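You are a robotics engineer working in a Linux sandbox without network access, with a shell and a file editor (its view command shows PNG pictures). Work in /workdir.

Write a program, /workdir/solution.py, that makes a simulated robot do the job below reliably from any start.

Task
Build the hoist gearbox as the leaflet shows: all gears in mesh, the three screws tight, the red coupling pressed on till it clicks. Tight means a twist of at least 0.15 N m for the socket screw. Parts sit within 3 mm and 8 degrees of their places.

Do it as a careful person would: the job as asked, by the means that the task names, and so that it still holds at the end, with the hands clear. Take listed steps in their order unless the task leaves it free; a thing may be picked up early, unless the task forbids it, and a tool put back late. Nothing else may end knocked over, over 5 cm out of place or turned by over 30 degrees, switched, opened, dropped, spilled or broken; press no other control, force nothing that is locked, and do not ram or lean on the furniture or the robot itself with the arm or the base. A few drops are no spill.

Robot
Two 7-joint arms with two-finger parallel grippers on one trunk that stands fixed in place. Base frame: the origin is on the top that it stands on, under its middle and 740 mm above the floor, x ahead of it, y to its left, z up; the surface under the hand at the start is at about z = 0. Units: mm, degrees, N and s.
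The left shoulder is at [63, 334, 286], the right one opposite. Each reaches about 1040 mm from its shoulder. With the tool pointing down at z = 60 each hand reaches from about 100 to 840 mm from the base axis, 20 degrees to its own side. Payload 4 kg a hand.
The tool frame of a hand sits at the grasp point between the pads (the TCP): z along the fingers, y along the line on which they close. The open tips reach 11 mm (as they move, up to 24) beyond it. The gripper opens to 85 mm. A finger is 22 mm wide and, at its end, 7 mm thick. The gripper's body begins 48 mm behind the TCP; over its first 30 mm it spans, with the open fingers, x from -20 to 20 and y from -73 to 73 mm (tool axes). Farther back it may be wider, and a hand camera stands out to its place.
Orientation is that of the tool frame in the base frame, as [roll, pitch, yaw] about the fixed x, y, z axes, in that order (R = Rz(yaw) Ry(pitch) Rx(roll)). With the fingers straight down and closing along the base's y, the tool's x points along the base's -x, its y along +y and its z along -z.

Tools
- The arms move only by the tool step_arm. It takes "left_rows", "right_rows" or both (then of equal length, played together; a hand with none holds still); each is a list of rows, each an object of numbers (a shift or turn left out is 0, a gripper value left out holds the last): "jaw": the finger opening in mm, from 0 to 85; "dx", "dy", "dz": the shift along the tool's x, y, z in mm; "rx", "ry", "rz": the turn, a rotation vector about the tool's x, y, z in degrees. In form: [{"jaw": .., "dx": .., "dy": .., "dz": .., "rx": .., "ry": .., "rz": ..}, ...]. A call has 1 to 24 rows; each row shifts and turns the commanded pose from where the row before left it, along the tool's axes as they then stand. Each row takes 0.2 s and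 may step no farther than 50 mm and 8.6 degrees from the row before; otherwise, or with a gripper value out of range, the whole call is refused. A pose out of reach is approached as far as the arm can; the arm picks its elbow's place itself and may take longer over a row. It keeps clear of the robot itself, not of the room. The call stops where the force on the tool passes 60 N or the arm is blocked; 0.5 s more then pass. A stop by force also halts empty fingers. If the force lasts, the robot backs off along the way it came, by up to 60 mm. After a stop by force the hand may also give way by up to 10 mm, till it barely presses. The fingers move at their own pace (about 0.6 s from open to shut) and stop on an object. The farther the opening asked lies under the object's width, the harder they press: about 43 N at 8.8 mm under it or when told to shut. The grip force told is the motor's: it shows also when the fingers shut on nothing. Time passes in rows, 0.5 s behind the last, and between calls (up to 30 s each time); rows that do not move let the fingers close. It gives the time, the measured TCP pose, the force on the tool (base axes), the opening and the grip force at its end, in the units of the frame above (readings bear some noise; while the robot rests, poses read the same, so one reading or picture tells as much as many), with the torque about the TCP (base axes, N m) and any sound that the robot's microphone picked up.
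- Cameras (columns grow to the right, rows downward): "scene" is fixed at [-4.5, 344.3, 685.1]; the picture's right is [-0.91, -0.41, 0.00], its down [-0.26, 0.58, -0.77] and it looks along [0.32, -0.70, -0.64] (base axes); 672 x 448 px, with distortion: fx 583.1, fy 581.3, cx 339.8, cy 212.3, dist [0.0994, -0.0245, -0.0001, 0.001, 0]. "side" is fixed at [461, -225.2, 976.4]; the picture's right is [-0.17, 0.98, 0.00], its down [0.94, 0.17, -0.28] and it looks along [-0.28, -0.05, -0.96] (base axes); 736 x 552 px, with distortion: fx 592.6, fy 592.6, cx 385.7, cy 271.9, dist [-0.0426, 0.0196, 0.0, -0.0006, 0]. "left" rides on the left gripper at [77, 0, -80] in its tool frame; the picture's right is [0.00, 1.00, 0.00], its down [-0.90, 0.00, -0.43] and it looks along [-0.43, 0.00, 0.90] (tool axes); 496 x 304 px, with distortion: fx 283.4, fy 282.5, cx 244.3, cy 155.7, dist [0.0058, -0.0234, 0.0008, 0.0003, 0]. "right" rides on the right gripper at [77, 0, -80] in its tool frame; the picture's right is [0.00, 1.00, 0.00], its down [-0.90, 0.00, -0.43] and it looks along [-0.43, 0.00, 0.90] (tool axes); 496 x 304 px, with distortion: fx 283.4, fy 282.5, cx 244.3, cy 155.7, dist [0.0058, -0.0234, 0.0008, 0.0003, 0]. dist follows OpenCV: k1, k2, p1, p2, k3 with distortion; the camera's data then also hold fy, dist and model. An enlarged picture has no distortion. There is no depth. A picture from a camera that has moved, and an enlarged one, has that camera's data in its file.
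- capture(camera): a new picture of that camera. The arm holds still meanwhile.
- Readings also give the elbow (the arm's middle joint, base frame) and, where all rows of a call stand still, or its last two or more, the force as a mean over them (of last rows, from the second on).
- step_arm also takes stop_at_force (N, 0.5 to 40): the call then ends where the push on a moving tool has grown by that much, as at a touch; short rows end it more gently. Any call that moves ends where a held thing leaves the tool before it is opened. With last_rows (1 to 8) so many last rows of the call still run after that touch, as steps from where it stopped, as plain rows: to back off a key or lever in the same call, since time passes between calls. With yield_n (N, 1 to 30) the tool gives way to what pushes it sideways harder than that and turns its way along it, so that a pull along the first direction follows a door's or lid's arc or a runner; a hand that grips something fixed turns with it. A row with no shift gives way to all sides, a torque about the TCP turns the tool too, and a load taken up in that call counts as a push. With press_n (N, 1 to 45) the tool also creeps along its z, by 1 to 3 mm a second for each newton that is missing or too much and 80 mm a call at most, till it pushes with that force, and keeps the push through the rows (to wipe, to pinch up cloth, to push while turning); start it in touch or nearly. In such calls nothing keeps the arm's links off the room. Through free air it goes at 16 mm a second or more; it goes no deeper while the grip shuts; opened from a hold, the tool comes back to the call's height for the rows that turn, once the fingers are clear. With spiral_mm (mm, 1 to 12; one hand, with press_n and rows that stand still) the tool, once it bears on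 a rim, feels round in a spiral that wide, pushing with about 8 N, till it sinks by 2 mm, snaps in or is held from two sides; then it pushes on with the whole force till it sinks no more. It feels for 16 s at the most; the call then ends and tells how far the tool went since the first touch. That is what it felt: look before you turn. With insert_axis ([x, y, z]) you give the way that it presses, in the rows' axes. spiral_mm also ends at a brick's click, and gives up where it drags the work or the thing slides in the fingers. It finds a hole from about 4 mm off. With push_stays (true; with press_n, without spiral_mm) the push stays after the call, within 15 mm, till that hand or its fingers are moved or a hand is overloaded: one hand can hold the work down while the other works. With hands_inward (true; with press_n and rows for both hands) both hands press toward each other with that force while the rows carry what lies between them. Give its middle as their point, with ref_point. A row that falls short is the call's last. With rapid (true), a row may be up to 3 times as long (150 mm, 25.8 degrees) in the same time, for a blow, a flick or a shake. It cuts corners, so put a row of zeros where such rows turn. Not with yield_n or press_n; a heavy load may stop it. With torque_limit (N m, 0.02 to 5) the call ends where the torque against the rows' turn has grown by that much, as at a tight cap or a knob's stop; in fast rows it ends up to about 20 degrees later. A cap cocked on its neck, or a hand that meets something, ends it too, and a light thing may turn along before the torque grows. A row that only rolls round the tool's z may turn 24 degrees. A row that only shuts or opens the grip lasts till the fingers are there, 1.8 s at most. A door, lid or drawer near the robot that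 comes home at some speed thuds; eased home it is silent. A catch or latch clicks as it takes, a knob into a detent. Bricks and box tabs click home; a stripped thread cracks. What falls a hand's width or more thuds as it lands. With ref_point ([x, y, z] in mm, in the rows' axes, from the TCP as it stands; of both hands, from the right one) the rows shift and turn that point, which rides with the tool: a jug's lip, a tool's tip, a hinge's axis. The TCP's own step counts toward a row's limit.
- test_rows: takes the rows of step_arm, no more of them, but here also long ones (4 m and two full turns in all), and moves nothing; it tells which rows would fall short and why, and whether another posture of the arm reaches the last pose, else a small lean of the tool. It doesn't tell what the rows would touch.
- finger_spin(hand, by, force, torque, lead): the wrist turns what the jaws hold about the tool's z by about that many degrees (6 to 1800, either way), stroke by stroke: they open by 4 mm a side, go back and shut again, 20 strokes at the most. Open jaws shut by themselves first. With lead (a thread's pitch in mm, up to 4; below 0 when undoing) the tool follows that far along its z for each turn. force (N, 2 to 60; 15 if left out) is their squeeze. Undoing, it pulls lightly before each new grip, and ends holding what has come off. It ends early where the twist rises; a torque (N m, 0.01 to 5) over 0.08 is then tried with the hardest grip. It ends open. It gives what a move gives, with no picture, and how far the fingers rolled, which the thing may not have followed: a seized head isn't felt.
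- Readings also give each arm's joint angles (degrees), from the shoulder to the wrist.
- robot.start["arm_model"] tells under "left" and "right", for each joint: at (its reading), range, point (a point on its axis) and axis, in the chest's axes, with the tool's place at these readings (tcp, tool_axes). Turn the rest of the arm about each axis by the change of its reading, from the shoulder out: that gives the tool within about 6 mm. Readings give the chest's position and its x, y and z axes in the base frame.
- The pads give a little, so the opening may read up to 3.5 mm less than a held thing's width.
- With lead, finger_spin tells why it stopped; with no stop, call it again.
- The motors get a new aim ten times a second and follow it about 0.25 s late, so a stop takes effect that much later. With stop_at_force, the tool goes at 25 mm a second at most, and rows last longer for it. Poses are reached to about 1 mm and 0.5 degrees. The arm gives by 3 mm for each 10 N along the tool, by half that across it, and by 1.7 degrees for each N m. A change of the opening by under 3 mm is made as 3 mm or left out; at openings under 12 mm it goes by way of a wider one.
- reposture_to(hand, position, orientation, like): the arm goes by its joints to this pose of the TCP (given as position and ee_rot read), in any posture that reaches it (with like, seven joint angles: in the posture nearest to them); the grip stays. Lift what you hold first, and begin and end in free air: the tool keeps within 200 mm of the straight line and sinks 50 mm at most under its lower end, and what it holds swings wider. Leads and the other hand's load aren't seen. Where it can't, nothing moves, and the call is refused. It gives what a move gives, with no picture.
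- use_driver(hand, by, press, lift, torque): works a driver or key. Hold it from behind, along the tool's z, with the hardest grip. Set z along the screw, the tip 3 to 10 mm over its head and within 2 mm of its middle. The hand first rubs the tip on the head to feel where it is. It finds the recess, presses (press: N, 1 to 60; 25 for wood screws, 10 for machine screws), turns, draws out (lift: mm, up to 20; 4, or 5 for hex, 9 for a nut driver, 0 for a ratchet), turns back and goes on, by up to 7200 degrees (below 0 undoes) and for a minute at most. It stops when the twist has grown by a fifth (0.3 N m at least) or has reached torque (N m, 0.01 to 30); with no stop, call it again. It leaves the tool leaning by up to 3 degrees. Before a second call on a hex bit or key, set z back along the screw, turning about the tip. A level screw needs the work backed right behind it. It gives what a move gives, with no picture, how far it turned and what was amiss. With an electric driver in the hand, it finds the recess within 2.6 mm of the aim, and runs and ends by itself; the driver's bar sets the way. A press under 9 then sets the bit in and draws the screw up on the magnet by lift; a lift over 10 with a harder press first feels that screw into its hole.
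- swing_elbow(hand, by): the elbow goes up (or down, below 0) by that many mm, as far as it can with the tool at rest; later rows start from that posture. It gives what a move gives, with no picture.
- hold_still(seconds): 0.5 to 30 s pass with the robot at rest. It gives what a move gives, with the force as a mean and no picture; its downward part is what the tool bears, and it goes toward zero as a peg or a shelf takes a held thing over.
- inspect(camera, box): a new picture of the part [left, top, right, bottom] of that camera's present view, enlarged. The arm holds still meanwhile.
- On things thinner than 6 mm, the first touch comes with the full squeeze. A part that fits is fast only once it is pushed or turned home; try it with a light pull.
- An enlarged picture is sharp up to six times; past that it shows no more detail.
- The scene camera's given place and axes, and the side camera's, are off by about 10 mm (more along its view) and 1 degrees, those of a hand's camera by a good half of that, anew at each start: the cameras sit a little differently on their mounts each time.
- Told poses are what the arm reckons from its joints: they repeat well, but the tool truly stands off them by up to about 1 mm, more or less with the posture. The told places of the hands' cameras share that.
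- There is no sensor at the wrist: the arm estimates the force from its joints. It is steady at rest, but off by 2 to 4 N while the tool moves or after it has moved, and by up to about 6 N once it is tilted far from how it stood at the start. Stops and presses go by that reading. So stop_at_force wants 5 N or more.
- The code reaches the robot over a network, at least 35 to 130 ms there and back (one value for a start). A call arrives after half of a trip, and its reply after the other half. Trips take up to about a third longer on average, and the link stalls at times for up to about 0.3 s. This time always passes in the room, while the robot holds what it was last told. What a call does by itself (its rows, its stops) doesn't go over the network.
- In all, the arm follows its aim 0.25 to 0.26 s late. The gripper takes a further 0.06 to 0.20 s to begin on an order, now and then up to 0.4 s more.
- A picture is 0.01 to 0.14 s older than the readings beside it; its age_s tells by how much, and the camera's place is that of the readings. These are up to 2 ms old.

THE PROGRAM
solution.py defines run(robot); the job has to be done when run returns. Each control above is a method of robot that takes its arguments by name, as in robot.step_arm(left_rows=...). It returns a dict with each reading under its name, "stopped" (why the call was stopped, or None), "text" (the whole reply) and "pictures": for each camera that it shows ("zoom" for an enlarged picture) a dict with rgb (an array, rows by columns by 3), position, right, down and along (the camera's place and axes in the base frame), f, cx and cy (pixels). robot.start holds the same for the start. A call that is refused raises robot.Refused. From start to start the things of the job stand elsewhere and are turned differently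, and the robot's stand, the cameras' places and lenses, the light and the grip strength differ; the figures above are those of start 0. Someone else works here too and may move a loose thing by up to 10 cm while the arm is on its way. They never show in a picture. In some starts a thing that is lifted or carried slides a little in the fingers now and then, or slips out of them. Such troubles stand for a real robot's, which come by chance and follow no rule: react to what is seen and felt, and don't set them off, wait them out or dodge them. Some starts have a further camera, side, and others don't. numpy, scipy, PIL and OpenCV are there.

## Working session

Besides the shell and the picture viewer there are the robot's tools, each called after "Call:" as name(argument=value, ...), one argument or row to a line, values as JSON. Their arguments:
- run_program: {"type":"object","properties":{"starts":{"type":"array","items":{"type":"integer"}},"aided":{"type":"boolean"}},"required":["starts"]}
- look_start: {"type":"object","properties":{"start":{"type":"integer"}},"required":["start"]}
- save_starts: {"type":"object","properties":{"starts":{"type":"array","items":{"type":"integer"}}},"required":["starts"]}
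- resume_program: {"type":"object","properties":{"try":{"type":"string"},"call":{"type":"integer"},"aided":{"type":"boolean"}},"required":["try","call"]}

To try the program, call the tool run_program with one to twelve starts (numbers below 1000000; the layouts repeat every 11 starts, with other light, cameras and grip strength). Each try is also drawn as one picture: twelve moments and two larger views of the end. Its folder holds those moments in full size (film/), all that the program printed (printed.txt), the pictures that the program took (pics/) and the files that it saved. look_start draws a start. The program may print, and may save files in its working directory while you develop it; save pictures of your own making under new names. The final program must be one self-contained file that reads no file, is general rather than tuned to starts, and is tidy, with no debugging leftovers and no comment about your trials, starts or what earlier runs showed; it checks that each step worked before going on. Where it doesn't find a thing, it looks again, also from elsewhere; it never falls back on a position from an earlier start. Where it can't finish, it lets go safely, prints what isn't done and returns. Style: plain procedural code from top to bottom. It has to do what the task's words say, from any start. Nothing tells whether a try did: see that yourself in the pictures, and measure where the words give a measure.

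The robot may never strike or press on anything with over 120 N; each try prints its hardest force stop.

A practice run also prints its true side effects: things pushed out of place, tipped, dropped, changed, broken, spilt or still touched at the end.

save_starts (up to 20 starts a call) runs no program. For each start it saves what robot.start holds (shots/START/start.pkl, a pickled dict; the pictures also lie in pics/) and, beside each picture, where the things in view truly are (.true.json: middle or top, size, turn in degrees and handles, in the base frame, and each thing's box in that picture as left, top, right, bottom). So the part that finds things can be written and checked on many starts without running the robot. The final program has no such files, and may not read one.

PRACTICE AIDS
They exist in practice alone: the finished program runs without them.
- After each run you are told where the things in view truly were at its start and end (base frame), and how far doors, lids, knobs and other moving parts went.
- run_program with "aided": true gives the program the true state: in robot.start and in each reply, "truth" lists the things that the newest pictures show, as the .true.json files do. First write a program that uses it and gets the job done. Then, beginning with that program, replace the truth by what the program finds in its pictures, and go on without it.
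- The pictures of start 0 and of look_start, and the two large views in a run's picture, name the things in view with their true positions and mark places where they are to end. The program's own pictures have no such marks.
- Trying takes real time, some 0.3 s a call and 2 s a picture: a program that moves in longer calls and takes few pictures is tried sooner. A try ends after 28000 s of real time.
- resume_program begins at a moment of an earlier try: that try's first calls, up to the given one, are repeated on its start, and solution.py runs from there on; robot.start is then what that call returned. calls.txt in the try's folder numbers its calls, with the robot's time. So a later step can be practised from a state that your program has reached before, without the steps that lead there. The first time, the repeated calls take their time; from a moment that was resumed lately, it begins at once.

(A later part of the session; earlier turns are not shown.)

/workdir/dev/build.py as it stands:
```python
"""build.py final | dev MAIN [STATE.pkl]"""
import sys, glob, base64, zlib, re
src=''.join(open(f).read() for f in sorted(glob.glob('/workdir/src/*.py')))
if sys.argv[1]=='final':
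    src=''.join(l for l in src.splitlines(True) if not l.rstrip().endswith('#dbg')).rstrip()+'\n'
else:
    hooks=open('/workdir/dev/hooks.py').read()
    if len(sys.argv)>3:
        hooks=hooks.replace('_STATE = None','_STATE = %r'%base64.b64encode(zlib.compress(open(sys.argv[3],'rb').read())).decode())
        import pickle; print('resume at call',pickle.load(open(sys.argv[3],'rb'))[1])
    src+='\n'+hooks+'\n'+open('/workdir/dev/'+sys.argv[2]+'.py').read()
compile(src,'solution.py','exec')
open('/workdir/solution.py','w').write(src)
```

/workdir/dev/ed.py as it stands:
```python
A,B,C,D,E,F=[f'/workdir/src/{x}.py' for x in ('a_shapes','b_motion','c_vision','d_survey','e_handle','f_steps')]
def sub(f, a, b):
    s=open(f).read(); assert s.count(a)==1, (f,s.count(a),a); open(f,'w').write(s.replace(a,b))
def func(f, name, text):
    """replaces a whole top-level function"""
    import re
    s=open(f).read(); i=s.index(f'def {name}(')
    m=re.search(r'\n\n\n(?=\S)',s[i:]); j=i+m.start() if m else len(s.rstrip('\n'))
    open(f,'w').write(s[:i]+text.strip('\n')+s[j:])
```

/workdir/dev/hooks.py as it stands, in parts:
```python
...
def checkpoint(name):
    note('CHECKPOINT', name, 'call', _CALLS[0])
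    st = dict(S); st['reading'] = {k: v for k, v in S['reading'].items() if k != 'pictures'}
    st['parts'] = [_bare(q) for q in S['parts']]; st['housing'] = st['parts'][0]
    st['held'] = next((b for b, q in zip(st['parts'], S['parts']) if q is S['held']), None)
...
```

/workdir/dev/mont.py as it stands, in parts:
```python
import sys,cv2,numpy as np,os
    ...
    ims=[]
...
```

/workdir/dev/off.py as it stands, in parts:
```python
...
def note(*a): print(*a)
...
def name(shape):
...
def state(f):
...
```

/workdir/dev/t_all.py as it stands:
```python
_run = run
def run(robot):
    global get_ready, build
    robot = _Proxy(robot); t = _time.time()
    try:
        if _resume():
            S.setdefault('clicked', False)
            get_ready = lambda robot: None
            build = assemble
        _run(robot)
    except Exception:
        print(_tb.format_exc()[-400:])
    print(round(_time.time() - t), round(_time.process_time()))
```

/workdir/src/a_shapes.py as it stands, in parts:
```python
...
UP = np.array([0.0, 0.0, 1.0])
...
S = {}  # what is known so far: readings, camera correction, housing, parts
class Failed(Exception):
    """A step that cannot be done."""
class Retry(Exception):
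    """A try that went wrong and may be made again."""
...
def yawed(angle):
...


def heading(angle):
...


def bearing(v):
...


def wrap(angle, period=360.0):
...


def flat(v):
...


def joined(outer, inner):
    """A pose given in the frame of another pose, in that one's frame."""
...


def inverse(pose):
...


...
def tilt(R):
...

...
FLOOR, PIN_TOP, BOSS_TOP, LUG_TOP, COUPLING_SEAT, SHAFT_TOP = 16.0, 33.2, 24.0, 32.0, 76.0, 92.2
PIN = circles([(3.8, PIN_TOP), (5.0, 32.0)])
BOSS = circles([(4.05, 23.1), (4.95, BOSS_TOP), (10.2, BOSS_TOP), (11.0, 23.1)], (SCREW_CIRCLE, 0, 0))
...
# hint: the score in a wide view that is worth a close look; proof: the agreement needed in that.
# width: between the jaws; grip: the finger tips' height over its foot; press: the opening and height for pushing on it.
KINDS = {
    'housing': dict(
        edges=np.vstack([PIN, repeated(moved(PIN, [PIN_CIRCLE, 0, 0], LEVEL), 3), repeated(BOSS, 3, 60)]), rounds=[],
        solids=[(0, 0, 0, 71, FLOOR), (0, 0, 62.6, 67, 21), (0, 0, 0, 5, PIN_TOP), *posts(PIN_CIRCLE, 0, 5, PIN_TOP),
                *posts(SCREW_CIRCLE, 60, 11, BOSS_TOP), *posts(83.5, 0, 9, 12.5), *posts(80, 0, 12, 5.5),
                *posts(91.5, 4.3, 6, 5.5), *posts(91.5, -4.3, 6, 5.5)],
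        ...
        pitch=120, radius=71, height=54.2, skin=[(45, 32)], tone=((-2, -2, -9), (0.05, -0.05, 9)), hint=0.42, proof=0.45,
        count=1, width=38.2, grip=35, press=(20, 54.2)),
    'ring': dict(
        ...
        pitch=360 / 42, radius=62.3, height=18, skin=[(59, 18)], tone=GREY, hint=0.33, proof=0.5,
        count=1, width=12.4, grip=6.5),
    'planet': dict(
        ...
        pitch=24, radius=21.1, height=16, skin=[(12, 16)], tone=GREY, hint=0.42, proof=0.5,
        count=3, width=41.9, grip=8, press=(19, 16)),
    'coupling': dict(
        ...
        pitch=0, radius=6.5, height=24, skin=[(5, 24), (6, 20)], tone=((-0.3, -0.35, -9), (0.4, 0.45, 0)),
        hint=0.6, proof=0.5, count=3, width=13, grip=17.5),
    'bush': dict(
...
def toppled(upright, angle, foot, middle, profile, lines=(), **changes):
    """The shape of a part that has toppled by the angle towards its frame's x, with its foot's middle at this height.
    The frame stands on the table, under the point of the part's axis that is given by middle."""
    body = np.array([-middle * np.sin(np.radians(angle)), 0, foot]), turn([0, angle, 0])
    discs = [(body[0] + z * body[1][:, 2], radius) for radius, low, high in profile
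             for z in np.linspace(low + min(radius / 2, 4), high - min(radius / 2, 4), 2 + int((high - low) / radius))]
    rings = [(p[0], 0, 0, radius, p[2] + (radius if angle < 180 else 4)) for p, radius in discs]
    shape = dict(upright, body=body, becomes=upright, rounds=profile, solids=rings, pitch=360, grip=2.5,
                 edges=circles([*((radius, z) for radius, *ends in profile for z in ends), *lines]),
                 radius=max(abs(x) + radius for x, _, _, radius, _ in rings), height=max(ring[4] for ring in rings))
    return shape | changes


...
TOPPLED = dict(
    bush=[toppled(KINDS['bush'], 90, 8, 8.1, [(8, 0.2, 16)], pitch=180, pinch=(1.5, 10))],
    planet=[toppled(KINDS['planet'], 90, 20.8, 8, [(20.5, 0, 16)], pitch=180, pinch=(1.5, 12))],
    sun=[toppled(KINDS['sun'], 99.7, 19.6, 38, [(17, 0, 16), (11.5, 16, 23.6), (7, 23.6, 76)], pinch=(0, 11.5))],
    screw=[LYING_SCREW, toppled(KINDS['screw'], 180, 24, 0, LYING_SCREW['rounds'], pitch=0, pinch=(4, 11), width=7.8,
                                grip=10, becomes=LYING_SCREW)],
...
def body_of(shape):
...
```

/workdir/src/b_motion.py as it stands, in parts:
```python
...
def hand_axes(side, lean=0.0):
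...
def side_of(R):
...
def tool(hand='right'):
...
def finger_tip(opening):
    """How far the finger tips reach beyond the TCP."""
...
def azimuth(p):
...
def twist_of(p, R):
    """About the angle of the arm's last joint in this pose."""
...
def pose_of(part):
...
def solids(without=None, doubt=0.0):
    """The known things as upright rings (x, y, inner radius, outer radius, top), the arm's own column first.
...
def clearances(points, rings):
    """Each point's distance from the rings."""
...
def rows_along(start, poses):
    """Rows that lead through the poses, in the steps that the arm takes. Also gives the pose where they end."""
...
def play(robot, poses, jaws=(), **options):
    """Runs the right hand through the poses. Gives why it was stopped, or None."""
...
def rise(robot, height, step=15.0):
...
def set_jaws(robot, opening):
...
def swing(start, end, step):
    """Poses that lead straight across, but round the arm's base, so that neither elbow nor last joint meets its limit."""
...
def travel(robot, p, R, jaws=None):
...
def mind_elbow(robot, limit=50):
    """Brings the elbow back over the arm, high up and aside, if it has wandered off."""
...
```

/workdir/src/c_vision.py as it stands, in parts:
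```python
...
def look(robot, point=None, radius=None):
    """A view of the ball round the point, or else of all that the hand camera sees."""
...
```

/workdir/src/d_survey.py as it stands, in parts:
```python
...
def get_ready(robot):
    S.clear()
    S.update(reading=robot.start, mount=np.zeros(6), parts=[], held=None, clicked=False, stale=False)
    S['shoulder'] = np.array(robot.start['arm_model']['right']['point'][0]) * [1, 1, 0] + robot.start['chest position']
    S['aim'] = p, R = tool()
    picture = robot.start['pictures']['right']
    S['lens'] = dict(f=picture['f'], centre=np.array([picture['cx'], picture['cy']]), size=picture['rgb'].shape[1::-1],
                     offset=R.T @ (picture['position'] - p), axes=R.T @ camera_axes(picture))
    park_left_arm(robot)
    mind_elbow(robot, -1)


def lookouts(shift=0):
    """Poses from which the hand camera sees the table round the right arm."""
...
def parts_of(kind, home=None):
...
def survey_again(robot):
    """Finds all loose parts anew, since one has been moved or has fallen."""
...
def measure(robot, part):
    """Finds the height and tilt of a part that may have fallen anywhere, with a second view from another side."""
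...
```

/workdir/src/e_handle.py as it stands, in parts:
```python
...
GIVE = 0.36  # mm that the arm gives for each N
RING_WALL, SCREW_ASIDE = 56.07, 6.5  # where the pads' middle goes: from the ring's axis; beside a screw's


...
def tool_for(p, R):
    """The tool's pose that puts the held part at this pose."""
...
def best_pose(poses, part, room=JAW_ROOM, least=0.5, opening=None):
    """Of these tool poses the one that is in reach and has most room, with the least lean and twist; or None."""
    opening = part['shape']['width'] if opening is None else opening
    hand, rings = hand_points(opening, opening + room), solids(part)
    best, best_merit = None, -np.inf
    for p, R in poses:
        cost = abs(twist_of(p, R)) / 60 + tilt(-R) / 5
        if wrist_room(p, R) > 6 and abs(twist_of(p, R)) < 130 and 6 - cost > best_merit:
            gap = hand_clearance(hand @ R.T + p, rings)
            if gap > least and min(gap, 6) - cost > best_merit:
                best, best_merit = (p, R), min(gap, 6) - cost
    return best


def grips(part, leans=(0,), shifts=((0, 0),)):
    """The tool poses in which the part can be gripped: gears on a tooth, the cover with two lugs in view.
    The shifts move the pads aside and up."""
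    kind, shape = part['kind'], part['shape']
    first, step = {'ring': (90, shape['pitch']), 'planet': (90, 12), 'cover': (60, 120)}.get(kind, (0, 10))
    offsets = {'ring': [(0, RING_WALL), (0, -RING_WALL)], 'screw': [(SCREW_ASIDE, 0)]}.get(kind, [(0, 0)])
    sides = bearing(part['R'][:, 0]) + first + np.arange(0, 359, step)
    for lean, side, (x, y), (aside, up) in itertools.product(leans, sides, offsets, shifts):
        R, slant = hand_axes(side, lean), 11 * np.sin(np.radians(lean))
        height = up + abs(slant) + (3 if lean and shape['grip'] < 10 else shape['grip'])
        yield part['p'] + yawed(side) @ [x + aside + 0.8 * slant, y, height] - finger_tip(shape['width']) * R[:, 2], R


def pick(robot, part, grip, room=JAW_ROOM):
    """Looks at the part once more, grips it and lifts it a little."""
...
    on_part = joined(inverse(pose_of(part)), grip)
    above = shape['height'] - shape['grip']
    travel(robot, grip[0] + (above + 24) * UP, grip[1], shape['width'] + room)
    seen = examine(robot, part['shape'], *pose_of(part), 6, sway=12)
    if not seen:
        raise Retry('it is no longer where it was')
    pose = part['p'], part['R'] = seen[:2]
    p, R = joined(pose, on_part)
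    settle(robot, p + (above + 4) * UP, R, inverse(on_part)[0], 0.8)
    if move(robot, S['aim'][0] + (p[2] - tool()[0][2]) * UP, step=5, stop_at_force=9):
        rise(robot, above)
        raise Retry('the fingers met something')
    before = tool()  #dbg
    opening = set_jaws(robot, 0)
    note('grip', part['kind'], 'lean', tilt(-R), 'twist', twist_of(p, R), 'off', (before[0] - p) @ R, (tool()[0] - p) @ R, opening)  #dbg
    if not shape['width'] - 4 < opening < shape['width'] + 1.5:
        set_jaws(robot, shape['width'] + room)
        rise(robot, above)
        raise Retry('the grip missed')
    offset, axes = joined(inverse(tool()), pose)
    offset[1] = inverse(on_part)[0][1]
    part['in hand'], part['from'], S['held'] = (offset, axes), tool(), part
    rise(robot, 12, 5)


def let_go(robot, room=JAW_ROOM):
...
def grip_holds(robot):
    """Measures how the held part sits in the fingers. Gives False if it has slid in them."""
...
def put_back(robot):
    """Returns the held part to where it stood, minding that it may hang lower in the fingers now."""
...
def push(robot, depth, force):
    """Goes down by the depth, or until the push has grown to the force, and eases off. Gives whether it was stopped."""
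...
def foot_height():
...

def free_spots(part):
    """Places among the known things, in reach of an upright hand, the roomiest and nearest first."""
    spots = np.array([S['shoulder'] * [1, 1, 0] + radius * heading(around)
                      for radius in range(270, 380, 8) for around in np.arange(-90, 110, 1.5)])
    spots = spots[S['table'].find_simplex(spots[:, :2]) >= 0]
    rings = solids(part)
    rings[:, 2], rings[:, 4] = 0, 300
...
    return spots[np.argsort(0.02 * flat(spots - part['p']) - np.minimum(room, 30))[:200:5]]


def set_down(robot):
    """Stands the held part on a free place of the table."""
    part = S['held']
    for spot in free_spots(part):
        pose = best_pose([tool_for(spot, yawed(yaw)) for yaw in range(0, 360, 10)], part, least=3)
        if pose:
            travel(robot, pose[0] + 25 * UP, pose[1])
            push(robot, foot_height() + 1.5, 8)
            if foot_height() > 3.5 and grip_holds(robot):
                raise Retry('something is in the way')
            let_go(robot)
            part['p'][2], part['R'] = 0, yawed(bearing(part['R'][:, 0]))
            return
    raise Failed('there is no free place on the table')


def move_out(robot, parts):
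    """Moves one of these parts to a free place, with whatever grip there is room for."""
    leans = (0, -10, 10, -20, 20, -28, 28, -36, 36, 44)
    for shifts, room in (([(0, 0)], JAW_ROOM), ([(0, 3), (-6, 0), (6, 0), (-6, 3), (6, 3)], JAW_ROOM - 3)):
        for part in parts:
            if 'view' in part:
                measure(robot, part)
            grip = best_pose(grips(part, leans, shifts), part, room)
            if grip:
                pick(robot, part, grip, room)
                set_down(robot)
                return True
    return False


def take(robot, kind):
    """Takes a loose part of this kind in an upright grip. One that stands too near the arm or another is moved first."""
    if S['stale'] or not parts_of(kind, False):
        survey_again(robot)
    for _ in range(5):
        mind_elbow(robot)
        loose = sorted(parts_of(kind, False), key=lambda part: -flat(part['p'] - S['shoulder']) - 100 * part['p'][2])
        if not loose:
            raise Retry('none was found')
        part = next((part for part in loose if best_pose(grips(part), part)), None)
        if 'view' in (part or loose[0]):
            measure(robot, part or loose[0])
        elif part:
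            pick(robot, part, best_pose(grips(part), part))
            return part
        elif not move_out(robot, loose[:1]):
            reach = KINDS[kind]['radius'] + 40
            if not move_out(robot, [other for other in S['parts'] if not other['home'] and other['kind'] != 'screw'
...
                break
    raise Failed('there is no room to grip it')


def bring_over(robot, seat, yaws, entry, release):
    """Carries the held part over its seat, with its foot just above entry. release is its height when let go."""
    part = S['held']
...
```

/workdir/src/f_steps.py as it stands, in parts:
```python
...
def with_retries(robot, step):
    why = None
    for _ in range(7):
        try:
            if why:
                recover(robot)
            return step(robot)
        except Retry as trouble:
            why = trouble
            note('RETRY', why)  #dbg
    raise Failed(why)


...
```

```bash
cd /workdir/dev && cat > p2.py <<'E'
from ed import *
sub(A,"count=1, width=38.2, grip=35, press","count=1, width=38.2, grip=35, sides=(60, 120), press")
sub(A,"count=1, width=12.4, grip=6.5)","count=1, width=12.4, grip=6.5, sides=(90, 360 / 42), aside=[(0, 56.07), (0, -56.07)])")
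sub(A,"count=3, width=41.9, grip=8, press","count=3, width=41.9, grip=8, sides=(90, 12), press")
sub(A,"count=3, width=13, grip=17.5)","count=3, width=13, grip=17.5, aside=[(SCREW_ASIDE, 0)])")
sub(A,"PIN = circles","SCREW_ASIDE = 6.5  # how far the pads' middle is from a screw's axis\nPIN = circles")
sub(A,"press: the opening and height for pushing on it.","press: the opening and height for pushing on it.\n# sides: the first bearing of a grip and the step to the next; aside: where the pads' middle goes, if not on the axis.")
sub(A,"pitch=360, grip=2.5,\n","pitch=360, grip=2.5,\n                 sides=(0, 180 if angle < 180 else 10), aside=[(0, 0)],\n")
sub(E,"RING_WALL, SCREW_ASIDE = 56.07, 6.5  # where the pads' middle goes: from the ring's axis; beside a screw's\n","")
func(E,'grips','''
def grips(part, leans=(0,), shifts=((0, 0),)):
    """The tool poses in which the part can be gripped: gears on a tooth, the cover with two lugs in view.
    The shifts move the pads aside and up."""
    shape = part['shape']
    first, step = shape.get('sides', (0, 10))
    for lean, side, (x, y), (aside, up) in itertools.product(leans, np.arange(first, first + 359, step),
                                                             shape.get('aside', [(0, 0)]), shifts):
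        slant = 11 * np.sin(np.radians(lean))
        height = up + abs(slant) + (3 if lean and shape['grip'] < 10 else shape['grip'])
        yield tips_at(part, yawed(side) @ [x + aside + 0.8 * slant, y, height], hand_axes(side, lean))


def tips_at(part, p, R):
    """The tool's pose that brings the finger tips to this pose in the part's frame."""
    return joined(pose_of(part), (p - finger_tip(part['shape']['width']) * R[:, 2], R))


def next_stance(shape):
    """The frame that a toppled part has once it is turned, in its present frame."""
    return joined(body_of(shape), inverse(body_of(shape['becomes'])))


def pinches(part):
    """The grips for turning a toppled part: the wrist leans towards the side that is to come on top."""
    shape = part['shape']
    (x, z), lean = shape['pinch'], tilt(next_stance(shape)[1]) / 2 + 5
    return [tips_at(part, x * heading(yaw) + z * UP, hand_axes(yaw + 180, lean))
            for yaw in range(0, 360, shape['pitch'] or 10)]
''')
sub(E,"part['in hand'], part['from'], S['held'] = (offset, axes), tool(), part","part['in hand'], part['from'], part['width'], S['held'] = (offset, axes), tool(), opening, part")
sub(E,"note('grip', part['kind'],","note('grip', name(shape),")
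sub(E,"cost = abs(twist_of(p, R)) / 60 + tilt(-R) / 5","cost = abs(twist_of(p, R)) / 60 + tilt(-R) / 5 + 10 * abs(R[2, 1]) + S['tries'] * S['dice'].random()")
sub(E,'''with the least lean and twist; or None."""''','''with the least lean and twist; or None.
    After tries that went wrong, chance has a say, so that the same is not tried again and again."""''')
sub(D,"clicked=False, stale=False)","clicked=False, stale=False,\n             tries=0, dice=np.random.default_rng(0))")
sub(F,"    for _ in range(7):\n        try:","    for S['tries'] in range(7):\n        try:")
func(E,'free_spots','''
def free_spots(part):
    """Places among the known things, in reach of an upright hand; first those that are roomy, near and central."""
    spots = np.array([S['shoulder'] * [1, 1, 0] + radius * heading(around)
                      for radius in range(270, 380, 8) for around in np.arange(-90, 110, 1.5)])
    spots = spots[S['table'].find_simplex(spots[:, :2]) >= 0]
    rings = solids(part)
    rings[:, 2], rings[:, 4] = 0, 300
    room = clearances(spots, rings) - part['shape']['radius']
    way = flat(spots - part['p']) + 2 * flat(spots[:, :2] - S['table'].points.mean(0))
    return spots[np.argsort(0.02 * way - np.minimum(room, 30))[:200:5]]
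''')
func(E,'set_down','''
def set_down(robot):
    """Puts the held part on a free place of the table; a toppled one so that it can be turned there."""
    part = S['held']
    for spot in free_spots(part):
        places = [dict(part, p=spot, R=yawed(yaw)) for yaw in range(0, 360, 10)]
        if 'pinch' in part['shape']:
            places = [place for place in places if best_pose(pinches(place), part, least=3)]
        pose = best_pose([tool_for(*pose_of(place)) for place in places], part, least=3)
        if pose:
            travel(robot, pose[0] + 25 * UP, pose[1])
            push(robot, foot_height() + 1.5, 8)
            if foot_height() > 3.5 and grip_holds(robot):
                raise Retry('something is in the way')
            let_go(robot)
            part['p'][2], part['R'] = 0, yawed(bearing(part['R'][:, 0]))
            return
    raise Failed('there is no free place on the table')


def turn_up(robot, part):
    """Gives a toppled part a quarter turn towards upright, if it lies so that the hand can do that."""
    grip = 'pinch' in part['shape'] and best_pose(pinches(part), part)
    if grip:
        part['R'] = yawed(side_of(grip[1]) + 180 - bearing(part['R'][:, 0])) @ part['R']
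        pick(robot, part, grip)
        rise(robot, 20, 10)
        part['in hand'], part['shape'] = joined(part['in hand'], next_stance(part['shape'])), part['shape']['becomes']
        set_down(robot)
    return bool(grip)
''')
func(E,'take','''
def take(robot, kind):
    """Takes a loose part of this kind in an upright grip. One that has toppled, is tilted or stands too near the arm
    or another part is set right first."""
    if S['stale'] or not parts_of(kind, False):
        survey_again(robot)
    for _ in range(9):
        mind_elbow(robot)
        loose = sorted(parts_of(kind, False), key=lambda part: -flat(part['p'] - S['shoulder']) - 100 * part['p'][2])
        if not loose:
            raise Retry('none was found')
        part = next((part for part in loose
                     if part['shape'] is KINDS[kind] and tilt(part['R']) < 5 and best_pose(grips(part), part)), None)
        if 'view' in (part or loose[0]):
            measure(robot, part or loose[0])
        elif part:
            pick(robot, part, best_pose(grips(part), part))
            return part
        elif not turn_up(robot, loose[0]) and not move_out(robot, loose[:1]):
            reach = loose[0]['shape']['radius'] + 40
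            if not move_out(robot, [other for other in S['parts'] if not other['home'] and other['kind'] != 'screw'
                                    and flat(other['p'] - loose[0]['p']) < other['shape']['radius'] + reach]):
                break
    raise Failed('there is no room to grip it')
''')
E
python3 p2.py; cat > x1.py <<'E'
from off import *
state('../runs/025_start26/state_survey.pkl')
def wrist_angles(p,R):
    W=p-309*R[:,2]-S['shoulder']; d=np.linalg.norm(W); a=bearing(W)
    if d<250 or d>730: return None
    el=np.degrees(np.arctan2(W[2],flat(W))); down=np.degrees(np.arccos((314**2+d*d-420**2)/(2*314*d)))-el
    Fr=hand_axes(a,90-down)
    e=Rotation.from_matrix(Fr.T@R).as_euler('ZYZ',degrees=True)
    return np.round([a,wrap(e[0]-180),e[1],wrap(-(e[2]+180))]).astype(int).tolist()
for r in (200,300,380):
    print('r',r)
    for lean in (0,52,-42):
        out=[]
        for tw in (0,30,60,75,90,110,130,160):
            p=S['shoulder']*[1,1,0]+r*heading(0)+28*UP
            out.append((tw,wrist_angles(p,hand_axes(tw,lean))))
        print(lean,*[f'{t}:{o}' for t,o in out if o])
for k,vs in TOPPLED.items():
    for s in vs: print(name(s),round(s['radius'],1),round(s['height'],1),next_stance(s)[0],round(tilt(next_stance(s)[1])),len(s['edges']),len(s['solids']))
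E
python3 x1.py
```

```text
r 200
0
52 75:[-60, 55, 43, -166] 90:[-51, 42, 48, -176] 110:[-39, 29, 56, 177] 130:[-28, 20, 62, 175] 160:[-11, 8, 68, 177]
-42 0:[0, 0, 58, 0] 30:[15, -12, 56, 4] 60:[31, -26, 49, 5] 75:[38, -35, 44, 2] 90:[46, -47, 39, -4]
r 300
0 0:[0, 0, 14, 0] 30:[0, 0, 14, 30] 60:[0, 0, 14, 60] 75:[0, 0, 14, 75] 90:[0, 0, 14, 90] 110:[0, 0, 14, 110] 130:[0, 0, 14, 130] 160:[0, 0, 14, 160]
52 60:[-50, 80, 49, -164] 75:[-45, 61, 51, -179] 90:[-39, 47, 57, 173] 110:[-31, 33, 66, 168] 130:[-22, 22, 75, 168] 160:[-9, 9, 83, 174]
-42 0:[0, 0, 73, 0] 30:[12, -13, 70, 9] 60:[24, -27, 60, 14] 75:[29, -36, 54, 14] 90:[35, -48, 48, 11] 110:[40, -71, 42, -2]
r 380
0 0:[0, 0, 24, 0] 30:[0, 0, 24, 30] 60:[0, 0, 24, 60] 75:[0, 0, 24, 75] 90:[0, 0, 24, 90] 110:[0, 0, 24, 110] 130:[0, 0, 24, 130] 160:[0, 0, 24, 160]
52 60:[-39, 82, 52, -178] 75:[-37, 62, 56, 169] 90:[-33, 48, 63, 163] 110:[-26, 34, 75, 160] 130:[-19, 24, 85, 162] 160:[-8, 10, 97, 171]
-42 0:[0, 0, 86, 0] 30:[10, -13, 81, 13] 60:[20, -27, 69, 21] 75:[25, -36, 62, 23] 90:[29, -47, 54, 22] 110:[32, -68, 45, 14] 130:[33, -100, 42, -4]
bush~0 11.9 16.0 [-8.1  0.   8. ] 90 64 3
planet~0 24.5 41.3 [-8.   0.  20.8] 90 114 2
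sun~0 50.5 35.9 [-37.46   0.    19.6 ] 100 238 13
screw~0 17.5 13.7 [-15.8   0.    4. ] 81 104 9
screw~1 6.5 25.8 [-6.42  0.    9.02] 99 104 9
coupling~0 26.0 30.0 [-11.   0.  15.] 90 218 5
coupling~1 15.0 28.7 [-15.   0.  18.] 90 122 3
```

```bash
cd /workdir/dev && cat > t_reach.py <<'E'
def assemble(robot):
    for r, az in ((290, -20), (360, 0)):
        for tw in (75, 90, 110, 130, 150, -90, -110, -130):
            mind_elbow(robot, -1)
            spot = S['shoulder'] * [1, 1, 0] + r * heading(az)
            travel(robot, spot + 200 * UP, hand_axes(az), 30)
            goal = spot + 130 * UP, hand_axes(az + tw, 52)
            poses = swing(S['aim'], goal, 45)
            low = spot + 26 * UP, goal[1]
            rows, _ = rows_along(S['aim'], poses[::-2][::-1] + [low])
            t = robot.test_rows(right_rows=rows)['text']
            st = play(robot, poses)
            print(r, tw, len(poses), np.round(S['reading']['right_joint angles']).astype(int), round(np.linalg.norm(tool()[0] - goal[0]), 1), st, t[:150])
            S['aim'] = tool()
            play(robot, swing(S['aim'], (spot + 200 * UP, hand_axes(az)), 45))
            S['aim'] = tool()
E
cat t_all.py >> t_reach.py; cd ..; python3 dev/build.py dev t_reach runs/025_start26/state_survey.pkl
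```

```text
resume at call 59
```

Call:
resume_program(
  try="runs/025_start26",
  call=59,
)

```text
start 26: the program ran to its end; ended at 326 s after 100 calls; force stops 0; side effects: none; picture: runs/026_start26/film.png
truly, at the start (base frame, mm): bronze bush middle [182.0, -167.0, 8.0], turned -115.0 degrees; bronze bush middle [158.0, -299.0, 8.0], turned -71.0 degrees; bronze bush middle [252.0, -332.0, 8.0], turned -69.0 degrees; bronze bush middle [259.0, -395.0, 8.0], turned -102.0 degrees; planet gear middle [83.0, -121.0, 8.0], turned -54.0 degrees; planet gear middle [212.0, -243.0, 8.0], turned -83.0 degrees; planet gear middle [204.0, -389.0, 8.0], turned -62.0 degrees; sun gear shaft middle [207.0, -499.0, 38.0], turned -78.0 degrees; ring gear middle [386.0, -459.0, 9.0], turned -94.0 degrees; gearbox cover middle [384.0, -280.0, 27.0], turned -30.0 degrees; socket screw middle [395.0, -35.0, 22.0], turned -90.0 degrees; socket screw middle [395.0, -75.0, 22.0], turned -90.0 degrees; socket screw middle [395.0, -115.0, 22.0], turned -90.0 degrees; drive coupling middle [150.0, -469.0, 15.0], turned -119.0 degrees; hex key middle [455.0, -75.0, 13.0], turned -90.0 degrees; leaflet middle [584.0, -215.0, 133.0], turned -90.0 degrees
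truly, at the end (base frame, mm): bronze bush middle [182.0, -167.0, 8.0], turned -115.0 degrees; bronze bush middle [158.0, -299.0, 8.0], turned -71.0 degrees; bronze bush middle [252.0, -332.0, 8.0], turned -69.0 degrees; bronze bush middle [259.0, -395.0, 8.0], turned -102.0 degrees; planet gear middle [83.0, -121.0, 8.0], turned -54.0 degrees; planet gear middle [212.0, -243.0, 8.0], turned -83.0 degrees; planet gear middle [204.0, -389.0, 8.0], turned -62.0 degrees; sun gear shaft middle [207.0, -499.0, 38.0], turned -78.0 degrees; ring gear middle [386.0, -459.0, 9.0], turned -94.0 degrees; gearbox cover middle [384.0, -280.0, 27.0], turned -30.0 degrees; socket screw middle [395.0, -35.0, 22.0], turned -90.0 degrees; socket screw middle [395.0, -75.0, 22.0], turned -90.0 degrees; socket screw middle [395.0, -115.0, 22.0], turned -90.0 degrees; drive coupling middle [150.0, -469.0, 15.0], turned -119.0 degrees; leaflet middle [584.0, -215.0, 133.0], turned -90.0 degrees; hex key middle [455.0, -75.0, 13.0], turned -90.0 degrees
290 75 13 [-85  40 -25 129 -40  49 152] 0.5 None every row is in reach
290 90 14 [-83  44 -33 119 -24  56 141] 1.0 None every row is in reach
290 110 17 [-76  50 -36 107 -11  67 138] 1.1 None every row is in reach
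290 130 19 [-67  54 -40  98  -1  79 138] 1.3 None every row is in reach
290 150 22 [-56  56 -39  91   6  89 144] 1.0 None every row is in reach
290 -90 14 [  24   39    6  120   39   65 -160] 1.3 None every row is in reach
290 -110 17 [  18   43   10  108   26   73 -156] 1.0 None every row is in reach
290 -130 19 [  14   47   19   99   13   81 -153] 1.3 None every row is in reach
360 75 13 [-80  65 -68 118   9  38  93] 1.6 None every row is in reach
360 90 14 [-72  66 -66 107   9  54 101] 1.0 None every row is in reach
360 110 17 [-61  68 -64  94  12  72 109] 1.6 None every row is in reach
360 130 19 [-49  70 -62  83  15  88 118] 1.6 None every row is in reach
360 150 22 [-37  69 -55  74  17 100 132] 1.2 None every row is in reach
360 -90 14 [  56   46   33  110   26   58 -135] 1.1 None every row is in reach
360 -110 17 [  45   50   29   96   17   74 -138] 1.6 None every row is in reach
360 -130 19 [  37   54   31   85    7   87 -141] 1.0 None every row is in reach
The gearbox is built.
157 1
```

```bash
cd /workdir/dev && cat > t_topple.py <<'E'
def topple(robot, kind, rng):
    part = take(robot, kind)
    lying = TOPPLED[kind][0]
    spots = np.array([(x, y, 0) for x in range(130, 345, 8) for y in range(-490, 60, 8)], float)
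    spots = spots[flat(spots - S['shoulder']) > 215]
    rings = solids(part); rings[:, 2], rings[:, 4] = 0, 300
    room = clearances(spots, rings) - lying['radius']
    for spot in spots[np.argsort(-np.minimum(room, 22) + rng.random(len(spots)))[:60]]:
        tws = rng.permutation([-125, -105, -85, 85, 105, 125])
        for tw in tws:
            R = hand_axes(azimuth(spot) + tw, 63)
            p = spot + (40 if kind != 'sun' else 55) * UP - 22 * R[:, 2]
            if best_pose([(p, R)], part, 20, 4):
                travel(robot, p, R)
                S['held'] = None
                set_jaws(robot, part['shape']['width'] + 25)
                rise(robot, 70)
                part.update(p=spot, R=yawed(side_of(R)), shape=lying, home=True)
                return
    put_back(robot)
def assemble(robot):
    rng = np.random.default_rng(int(abs(S['mount'][0]) * 1000))
    for kind in ('bush', 'coupling', 'bush', 'planet', 'sun', 'screw', 'screw'):
        try:
            with_retries(robot, lambda robot: topple(robot, kind, rng))
        except Failed as why:
            print(kind, why); break
    for part in S['parts'][1:]: part['home'] = False
    S['stale'] = True
    checkpoint('toppled')
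    for pose in lookouts()[::-1]:
        mind_elbow(robot)
        travel(robot, *pose, 85)
        note('wide', look(robot)['n'])
    checkpoint('looked')
E
cat t_all.py >> t_topple.py; cd ..; python3 dev/build.py dev t_topple
```

```text
(no output)
```

Call:
run_program(
  starts=[27,34,35,36,37,40],
  aided=true,
)

```text
start 27: the program ran to its end; ended at 826 s after 453 calls; force stops 0; side effects: none; picture: runs/027_start27/film.png
truly, at the start (base frame, mm): bronze bush middle [217.0, -247.0, 8.0], turned -73.0 degrees; bronze bush middle [254.0, -261.0, 8.0], turned -115.0 degrees; bronze bush middle [192.0, -202.0, 8.0], turned -95.0 degrees; bronze bush middle [198.0, -395.0, 8.0], turned -95.0 degrees; planet gear middle [59.0, -104.0, 8.0], turned -76.0 degrees; planet gear middle [101.0, -235.0, 8.0], turned -91.0 degrees; planet gear middle [210.0, -333.0, 8.0], turned -65.0 degrees; sun gear shaft middle [91.0, -422.0, 38.0], turned -119.0 degrees; ring gear middle [403.0, -467.0, 9.0], turned -89.0 degrees; gearbox cover middle [384.0, -280.0, 27.0], turned -30.0 degrees; socket screw middle [395.0, -35.0, 22.0], turned -90.0 degrees; socket screw middle [395.0, -75.0, 22.0], turned -90.0 degrees; socket screw middle [395.0, -115.0, 22.0], turned -90.0 degrees; drive coupling middle [237.0, -497.0, 15.0], turned -65.0 degrees; leaflet middle [584.0, -215.0, 133.0], turned -90.0 degrees; hex key middle [455.0, -75.0, 13.0], turned -90.0 degrees
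truly, at the end (base frame, mm): bronze bush middle [217.0, -247.0, 8.0], turned -73.0 degrees; bronze bush middle [260.0, -466.0, 8.0], turned -10.0 degrees; bronze bush middle [202.0, -198.0, 8.0], turned -131.0 degrees; bronze bush middle [198.0, -395.0, 8.0], turned -95.0 degrees; planet gear middle [110.0, -41.0, 8.0], turned 28.0 degrees; planet gear middle [101.0, -235.0, 8.0], turned -91.0 degrees; planet gear middle [210.0, -333.0, 8.0], turned -65.0 degrees; sun gear shaft middle [294.0, 78.0, 13.0], turned -127.0 degrees; ring gear middle [403.0, -467.0, 9.0], turned -89.0 degrees; gearbox cover middle [384.0, -280.0, 27.0], turned -30.0 degrees; socket screw middle [282.0, -294.0, 12.0], turned 104.0 degrees; socket screw middle [279.0, -483.0, 5.0], turned 177.0 degrees; socket screw middle [395.0, -115.0, 22.0], turned -90.0 degrees; drive coupling middle [199.0, 58.0, 15.0], turned -113.0 degrees; leaflet middle [584.0, -215.0, 133.0], turned -90.0 degrees; hex key middle [455.0, -75.0, 13.0], turned -90.0 degrees
The gearbox is built.
823 126

start 34: the program ran to its end; ended at 239 s after 142 calls; force stops 0; side effects: none; picture: runs/027_start34/film.png
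truly, at the start (base frame, mm): bronze bush middle [334.0, -156.0, 8.0], turned -100.0 degrees; bronze bush middle [215.0, -190.0, 8.0], turned -82.0 degrees; bronze bush middle [132.0, -347.0, 8.0], turned -104.0 degrees; bronze bush middle [252.0, -342.0, 8.0], turned -84.0 degrees; planet gear middle [159.0, -160.0, 8.0], turned -67.0 degrees; planet gear middle [216.0, -269.0, 8.0], turned -93.0 degrees; planet gear middle [112.0, -250.0, 8.0], turned -92.0 degrees; sun gear shaft middle [188.0, -477.0, 38.0], turned -126.0 degrees; ring gear middle [383.0, -460.0, 9.0], turned -93.0 degrees; gearbox cover middle [384.0, -280.0, 27.0], turned -30.0 degrees; socket screw middle [395.0, -35.0, 22.0], turned -90.0 degrees; socket screw middle [395.0, -75.0, 22.0], turned -90.0 degrees; socket screw middle [395.0, -115.0, 22.0], turned -90.0 degrees; drive coupling middle [267.0, -500.0, 15.0], turned -84.0 degrees; leaflet middle [584.0, -215.0, 133.0], turned -90.0 degrees; hex key middle [455.0, -75.0, 13.0], turned -90.0 degrees
truly, at the end (base frame, mm): bronze bush middle [285.0, -423.0, 8.0], turned 131.0 degrees; bronze bush middle [215.0, -190.0, 8.0], turned -82.0 degrees; bronze bush middle [132.0, -347.0, 8.0], turned -104.0 degrees; bronze bush middle [252.0, -342.0, 8.0], turned -84.0 degrees; planet gear middle [159.0, -160.0, 8.0], turned -67.0 degrees; planet gear middle [216.0, -269.0, 8.0], turned -93.0 degrees; planet gear middle [112.0, -250.0, 8.0], turned -92.0 degrees; sun gear shaft middle [188.0, -477.0, 38.0], turned -126.0 degrees; ring gear middle [383.0, -460.0, 9.0], turned -93.0 degrees; gearbox cover middle [384.0, -280.0, 27.0], turned -30.0 degrees; socket screw middle [395.0, -35.0, 22.0], turned -90.0 degrees; socket screw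 middle [395.0, -75.0, 22.0], turned -90.0 degrees; socket screw middle [395.0, -115.0, 22.0], turned -90.0 degrees; drive coupling middle [267.0, -500.0, 15.0], turned -84.0 degrees; leaflet middle [584.0, -215.0, 133.0], turned -90.0 degrees; hex key middle [455.0, -75.0, 13.0], turned -90.0 degrees
Stopped: it found no way there; nothing moved. Not fitted: bush, ring, planet, sun, cover, screw, coupling
290 56

start 35: the program ran to its end; ended at 939 s after 528 calls; force stops 0; side effects: none; picture: runs/027_start35/film.png
truly, at the start (base frame, mm): bronze bush middle [252.0, -228.0, 8.0], turned -101.0 degrees; bronze bush middle [144.0, -215.0, 8.0], turned -67.0 degrees; bronze bush middle [233.0, -333.0, 8.0], turned -88.0 degrees; bronze bush middle [231.0, -376.0, 8.0], turned -120.0 degrees; planet gear middle [77.0, -105.0, 8.0], turned -89.0 degrees; planet gear middle [199.0, -222.0, 8.0], turned -66.0 degrees; planet gear middle [181.0, -320.0, 8.0], turned -72.0 degrees; sun gear shaft middle [125.0, -476.0, 38.0], turned -109.0 degrees; ring gear middle [377.0, -463.0, 9.0], turned -103.0 degrees; gearbox cover middle [384.0, -280.0, 27.0], turned -30.0 degrees; socket screw middle [395.0, -35.0, 22.0], turned -90.0 degrees; socket screw middle [395.0, -75.0, 22.0], turned -90.0 degrees; socket screw middle [395.0, -115.0, 22.0], turned -90.0 degrees; drive coupling middle [232.0, -488.0, 15.0], turned -81.0 degrees; leaflet middle [586.0, -206.0, 133.0], turned -89.0 degrees; hex key middle [455.0, -75.0, 13.0], turned -90.0 degrees
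truly, at the end (base frame, mm): bronze bush middle [261.0, -512.0, 8.0], turned 102.0 degrees; bronze bush middle [144.0, -215.0, 8.0], turned -67.0 degrees; bronze bush middle [233.0, -333.0, 8.0], turned -88.0 degrees; bronze bush middle [231.0, -376.0, 8.0], turned -120.0 degrees; planet gear middle [77.0, -105.0, 8.0], turned -89.0 degrees; planet gear middle [199.0, -222.0, 8.0], turned -66.0 degrees; planet gear middle [181.0, -320.0, 8.0], turned -72.0 degrees; sun gear shaft middle [125.0, -476.0, 38.0], turned -109.0 degrees; ring gear middle [377.0, -463.0, 9.0], turned -103.0 degrees; gearbox cover middle [384.0, -280.0, 27.0], turned -30.0 degrees; socket screw middle [395.0, -35.0, 22.0], turned -90.0 degrees; socket screw middle [395.0, -75.0, 22.0], turned -90.0 degrees; socket screw middle [395.0, -115.0, 22.0], turned -90.0 degrees; drive coupling middle [226.0, -513.0, 15.0], turned 62.0 degrees; wheel hub middle [400.0, 345.0, 34.0], turned -90.0 degrees; wheel nut middle [260.0, 315.0, 12.0], turned -90.0 degrees
coupling something is in the way
The gearbox is built.
The hand could not be taken clear: the hand did not get to its place (None).
999 181

start 36: the program ran to its end; ended at 975 s after 550 calls; force stops 0; side effects: none; picture: runs/027_start36/film.png
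truly, at the start (base frame, mm): bronze bush middle [174.0, -243.0, 8.0], turned -89.0 degrees; bronze bush middle [212.0, -237.0, 8.0], turned -118.0 degrees; bronze bush middle [209.0, -318.0, 8.0], turned -92.0 degrees; bronze bush middle [258.0, -355.0, 8.0], turned -75.0 degrees; planet gear middle [106.0, -130.0, 8.0], turned -117.0 degrees; planet gear middle [125.0, -206.0, 8.0], turned -84.0 degrees; planet gear middle [144.0, -302.0, 8.0], turned -91.0 degrees; sun gear shaft middle [69.0, -458.0, 38.0], turned -94.0 degrees; ring gear middle [401.0, -485.0, 9.0], turned -94.0 degrees; gearbox cover middle [384.0, -280.0, 27.0], turned -30.0 degrees; socket screw middle [395.0, -35.0, 22.0], turned -90.0 degrees; socket screw middle [395.0, -75.0, 22.0], turned -90.0 degrees; socket screw middle [395.0, -115.0, 22.0], turned -90.0 degrees; drive coupling middle [275.0, -441.0, 15.0], turned -73.0 degrees; leaflet middle [584.0, -215.0, 133.0], turned -90.0 degrees; hex key middle [455.0, -75.0, 13.0], turned -90.0 degrees
truly, at the end (base frame, mm): bronze bush middle [174.0, -243.0, 8.0], turned -89.0 degrees; bronze bush middle [275.0, -322.0, 8.0], turned 11.0 degrees; bronze bush middle [209.0, -318.0, 8.0], turned -92.0 degrees; bronze bush middle [230.0, 64.0, 8.0], turned -117.0 degrees; planet gear middle [287.0, -365.0, 8.0], turned -50.0 degrees; planet gear middle [125.0, -206.0, 8.0], turned -84.0 degrees; planet gear middle [144.0, -302.0, 8.0], turned -91.0 degrees; sun gear shaft middle [190.0, 38.0, 13.0], turned 27.0 degrees; ring gear middle [401.0, -485.0, 9.0], turned -94.0 degrees; gearbox cover middle [384.0, -280.0, 27.0], turned -30.0 degrees; socket screw middle [218.0, -491.0, 5.0], turned -40.0 degrees; socket screw middle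 [257.0, -215.0, 5.0], turned -155.0 degrees; socket screw middle [395.0, -115.0, 22.0], turned -90.0 degrees; drive coupling middle [298.0, -479.0, 15.0], turned -13.0 degrees; leaflet middle [584.0, -215.0, 133.0], turned -90.0 degrees; hex key middle [455.0, -75.0, 13.0], turned -90.0 degrees
The gearbox is built.
947 104

start 37: the program ran to its end; ended at 240 s after 139 calls; force stops 0; side effects: none; picture: runs/027_start37/film.png
truly, at the start (base frame, mm): bronze bush middle [182.0, -167.0, 8.0], turned -115.0 degrees; bronze bush middle [158.0, -299.0, 8.0], turned -71.0 degrees; bronze bush middle [252.0, -332.0, 8.0], turned -69.0 degrees; bronze bush middle [259.0, -395.0, 8.0], turned -102.0 degrees; planet gear middle [83.0, -121.0, 8.0], turned -54.0 degrees; planet gear middle [212.0, -243.0, 8.0], turned -83.0 degrees; planet gear middle [204.0, -389.0, 8.0], turned -62.0 degrees; sun gear shaft middle [207.0, -499.0, 38.0], turned -78.0 degrees; ring gear middle [386.0, -459.0, 9.0], turned -94.0 degrees; gearbox cover middle [384.0, -280.0, 27.0], turned -30.0 degrees; socket screw middle [395.0, -35.0, 22.0], turned -90.0 degrees; socket screw middle [395.0, -75.0, 22.0], turned -90.0 degrees; socket screw middle [395.0, -115.0, 22.0], turned -90.0 degrees; drive coupling middle [150.0, -469.0, 15.0], turned -119.0 degrees; leaflet middle [584.0, -215.0, 133.0], turned -90.0 degrees; hex key middle [455.0, -75.0, 13.0], turned -90.0 degrees
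truly, at the end (base frame, mm): bronze bush middle [182.0, -167.0, 8.0], turned -115.0 degrees; bronze bush middle [158.0, -299.0, 8.0], turned -71.0 degrees; bronze bush middle [252.0, -332.0, 8.0], turned -69.0 degrees; bronze bush middle [286.0, 76.0, 8.0], turned -128.0 degrees; planet gear middle [83.0, -121.0, 8.0], turned -54.0 degrees; planet gear middle [212.0, -243.0, 8.0], turned -83.0 degrees; planet gear middle [204.0, -389.0, 8.0], turned -62.0 degrees; sun gear shaft middle [207.0, -499.0, 38.0], turned -78.0 degrees; ring gear middle [386.0, -459.0, 9.0], turned -94.0 degrees; gearbox cover middle [384.0, -280.0, 27.0], turned -30.0 degrees; socket screw middle [395.0, -35.0, 22.0], turned -90.0 degrees; socket screw middle [395.0, -75.0, 22.0], turned -90.0 degrees; socket screw middle [395.0, -115.0, 22.0], turned -90.0 degrees; drive coupling middle [150.0, -469.0, 15.0], turned -119.0 degrees; leaflet middle [584.0, -215.0, 133.0], turned -90.0 degrees; hex key middle [455.0, -75.0, 13.0], turned -90.0 degrees
Stopped: it found no way there; nothing moved. Not fitted: bush, ring, planet, sun, cover, screw, coupling
279 61

start 40: the program ran to its end; ended at 784 s after 413 calls; force stops 1, the hardest at 69 N; side effects: none; picture: runs/027_start40/film.png
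truly, at the start (base frame, mm): bronze bush middle [175.0, -223.0, 8.0], turned -116.0 degrees; bronze bush middle [251.0, -205.0, 8.0], turned -97.0 degrees; bronze bush middle [247.0, -307.0, 8.0], turned -115.0 degrees; bronze bush middle [280.0, -409.0, 8.0], turned -111.0 degrees; planet gear middle [111.0, -146.0, 8.0], turned -67.0 degrees; planet gear middle [187.0, -302.0, 8.0], turned -44.0 degrees; planet gear middle [171.0, -409.0, 8.0], turned -54.0 degrees; sun gear shaft middle [81.0, -452.0, 38.0], turned -71.0 degrees; ring gear middle [402.0, -449.0, 9.0], turned -88.0 degrees; gearbox cover middle [384.0, -280.0, 27.0], turned -30.0 degrees; socket screw middle [395.0, -35.0, 22.0], turned -90.0 degrees; socket screw middle [395.0, -75.0, 22.0], turned -90.0 degrees; socket screw middle [395.0, -115.0, 22.0], turned -90.0 degrees; drive coupling middle [238.0, -455.0, 15.0], turned -119.0 degrees; hex key middle [455.0, -75.0, 13.0], turned -90.0 degrees; thrust washer middle [420.0, 145.0, 12.0], turned -90.0 degrees
truly, at the end (base frame, mm): bronze bush middle [175.0, -223.0, 8.0], turned -116.0 degrees; bronze bush middle [251.0, -205.0, 8.0], turned -97.0 degrees; bronze bush middle [247.0, -307.0, 8.0], turned -115.0 degrees; bronze bush middle [323.0, -366.0, 8.0], turned -117.0 degrees; planet gear middle [207.0, 32.0, 8.0], turned 166.0 degrees; planet gear middle [187.0, -302.0, 8.0], turned -44.0 degrees; planet gear middle [171.0, -409.0, 8.0], turned -54.0 degrees; sun gear shaft middle [298.0, 87.0, 13.0], turned 70.0 degrees; ring gear middle [402.0, -449.0, 9.0], turned -88.0 degrees; gearbox cover middle [384.0, -280.0, 27.0], turned -30.0 degrees; socket screw middle [395.0, -36.0, 22.0], turned -91.0 degrees; socket screw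 middle [395.0, -75.0, 22.0], turned -90.0 degrees; socket screw middle [395.0, -115.0, 22.0], turned -90.0 degrees; drive coupling middle [231.0, -445.0, 15.0], turned 155.0 degrees; leaflet middle [584.0, -215.0, 133.0], turned -90.0 degrees; hex key middle [455.0, -75.0, 13.0], turned -90.0 degrees
Stopped: it found no way there; nothing moved. Not fitted: bush, ring, planet, cover, screw
808 123
```

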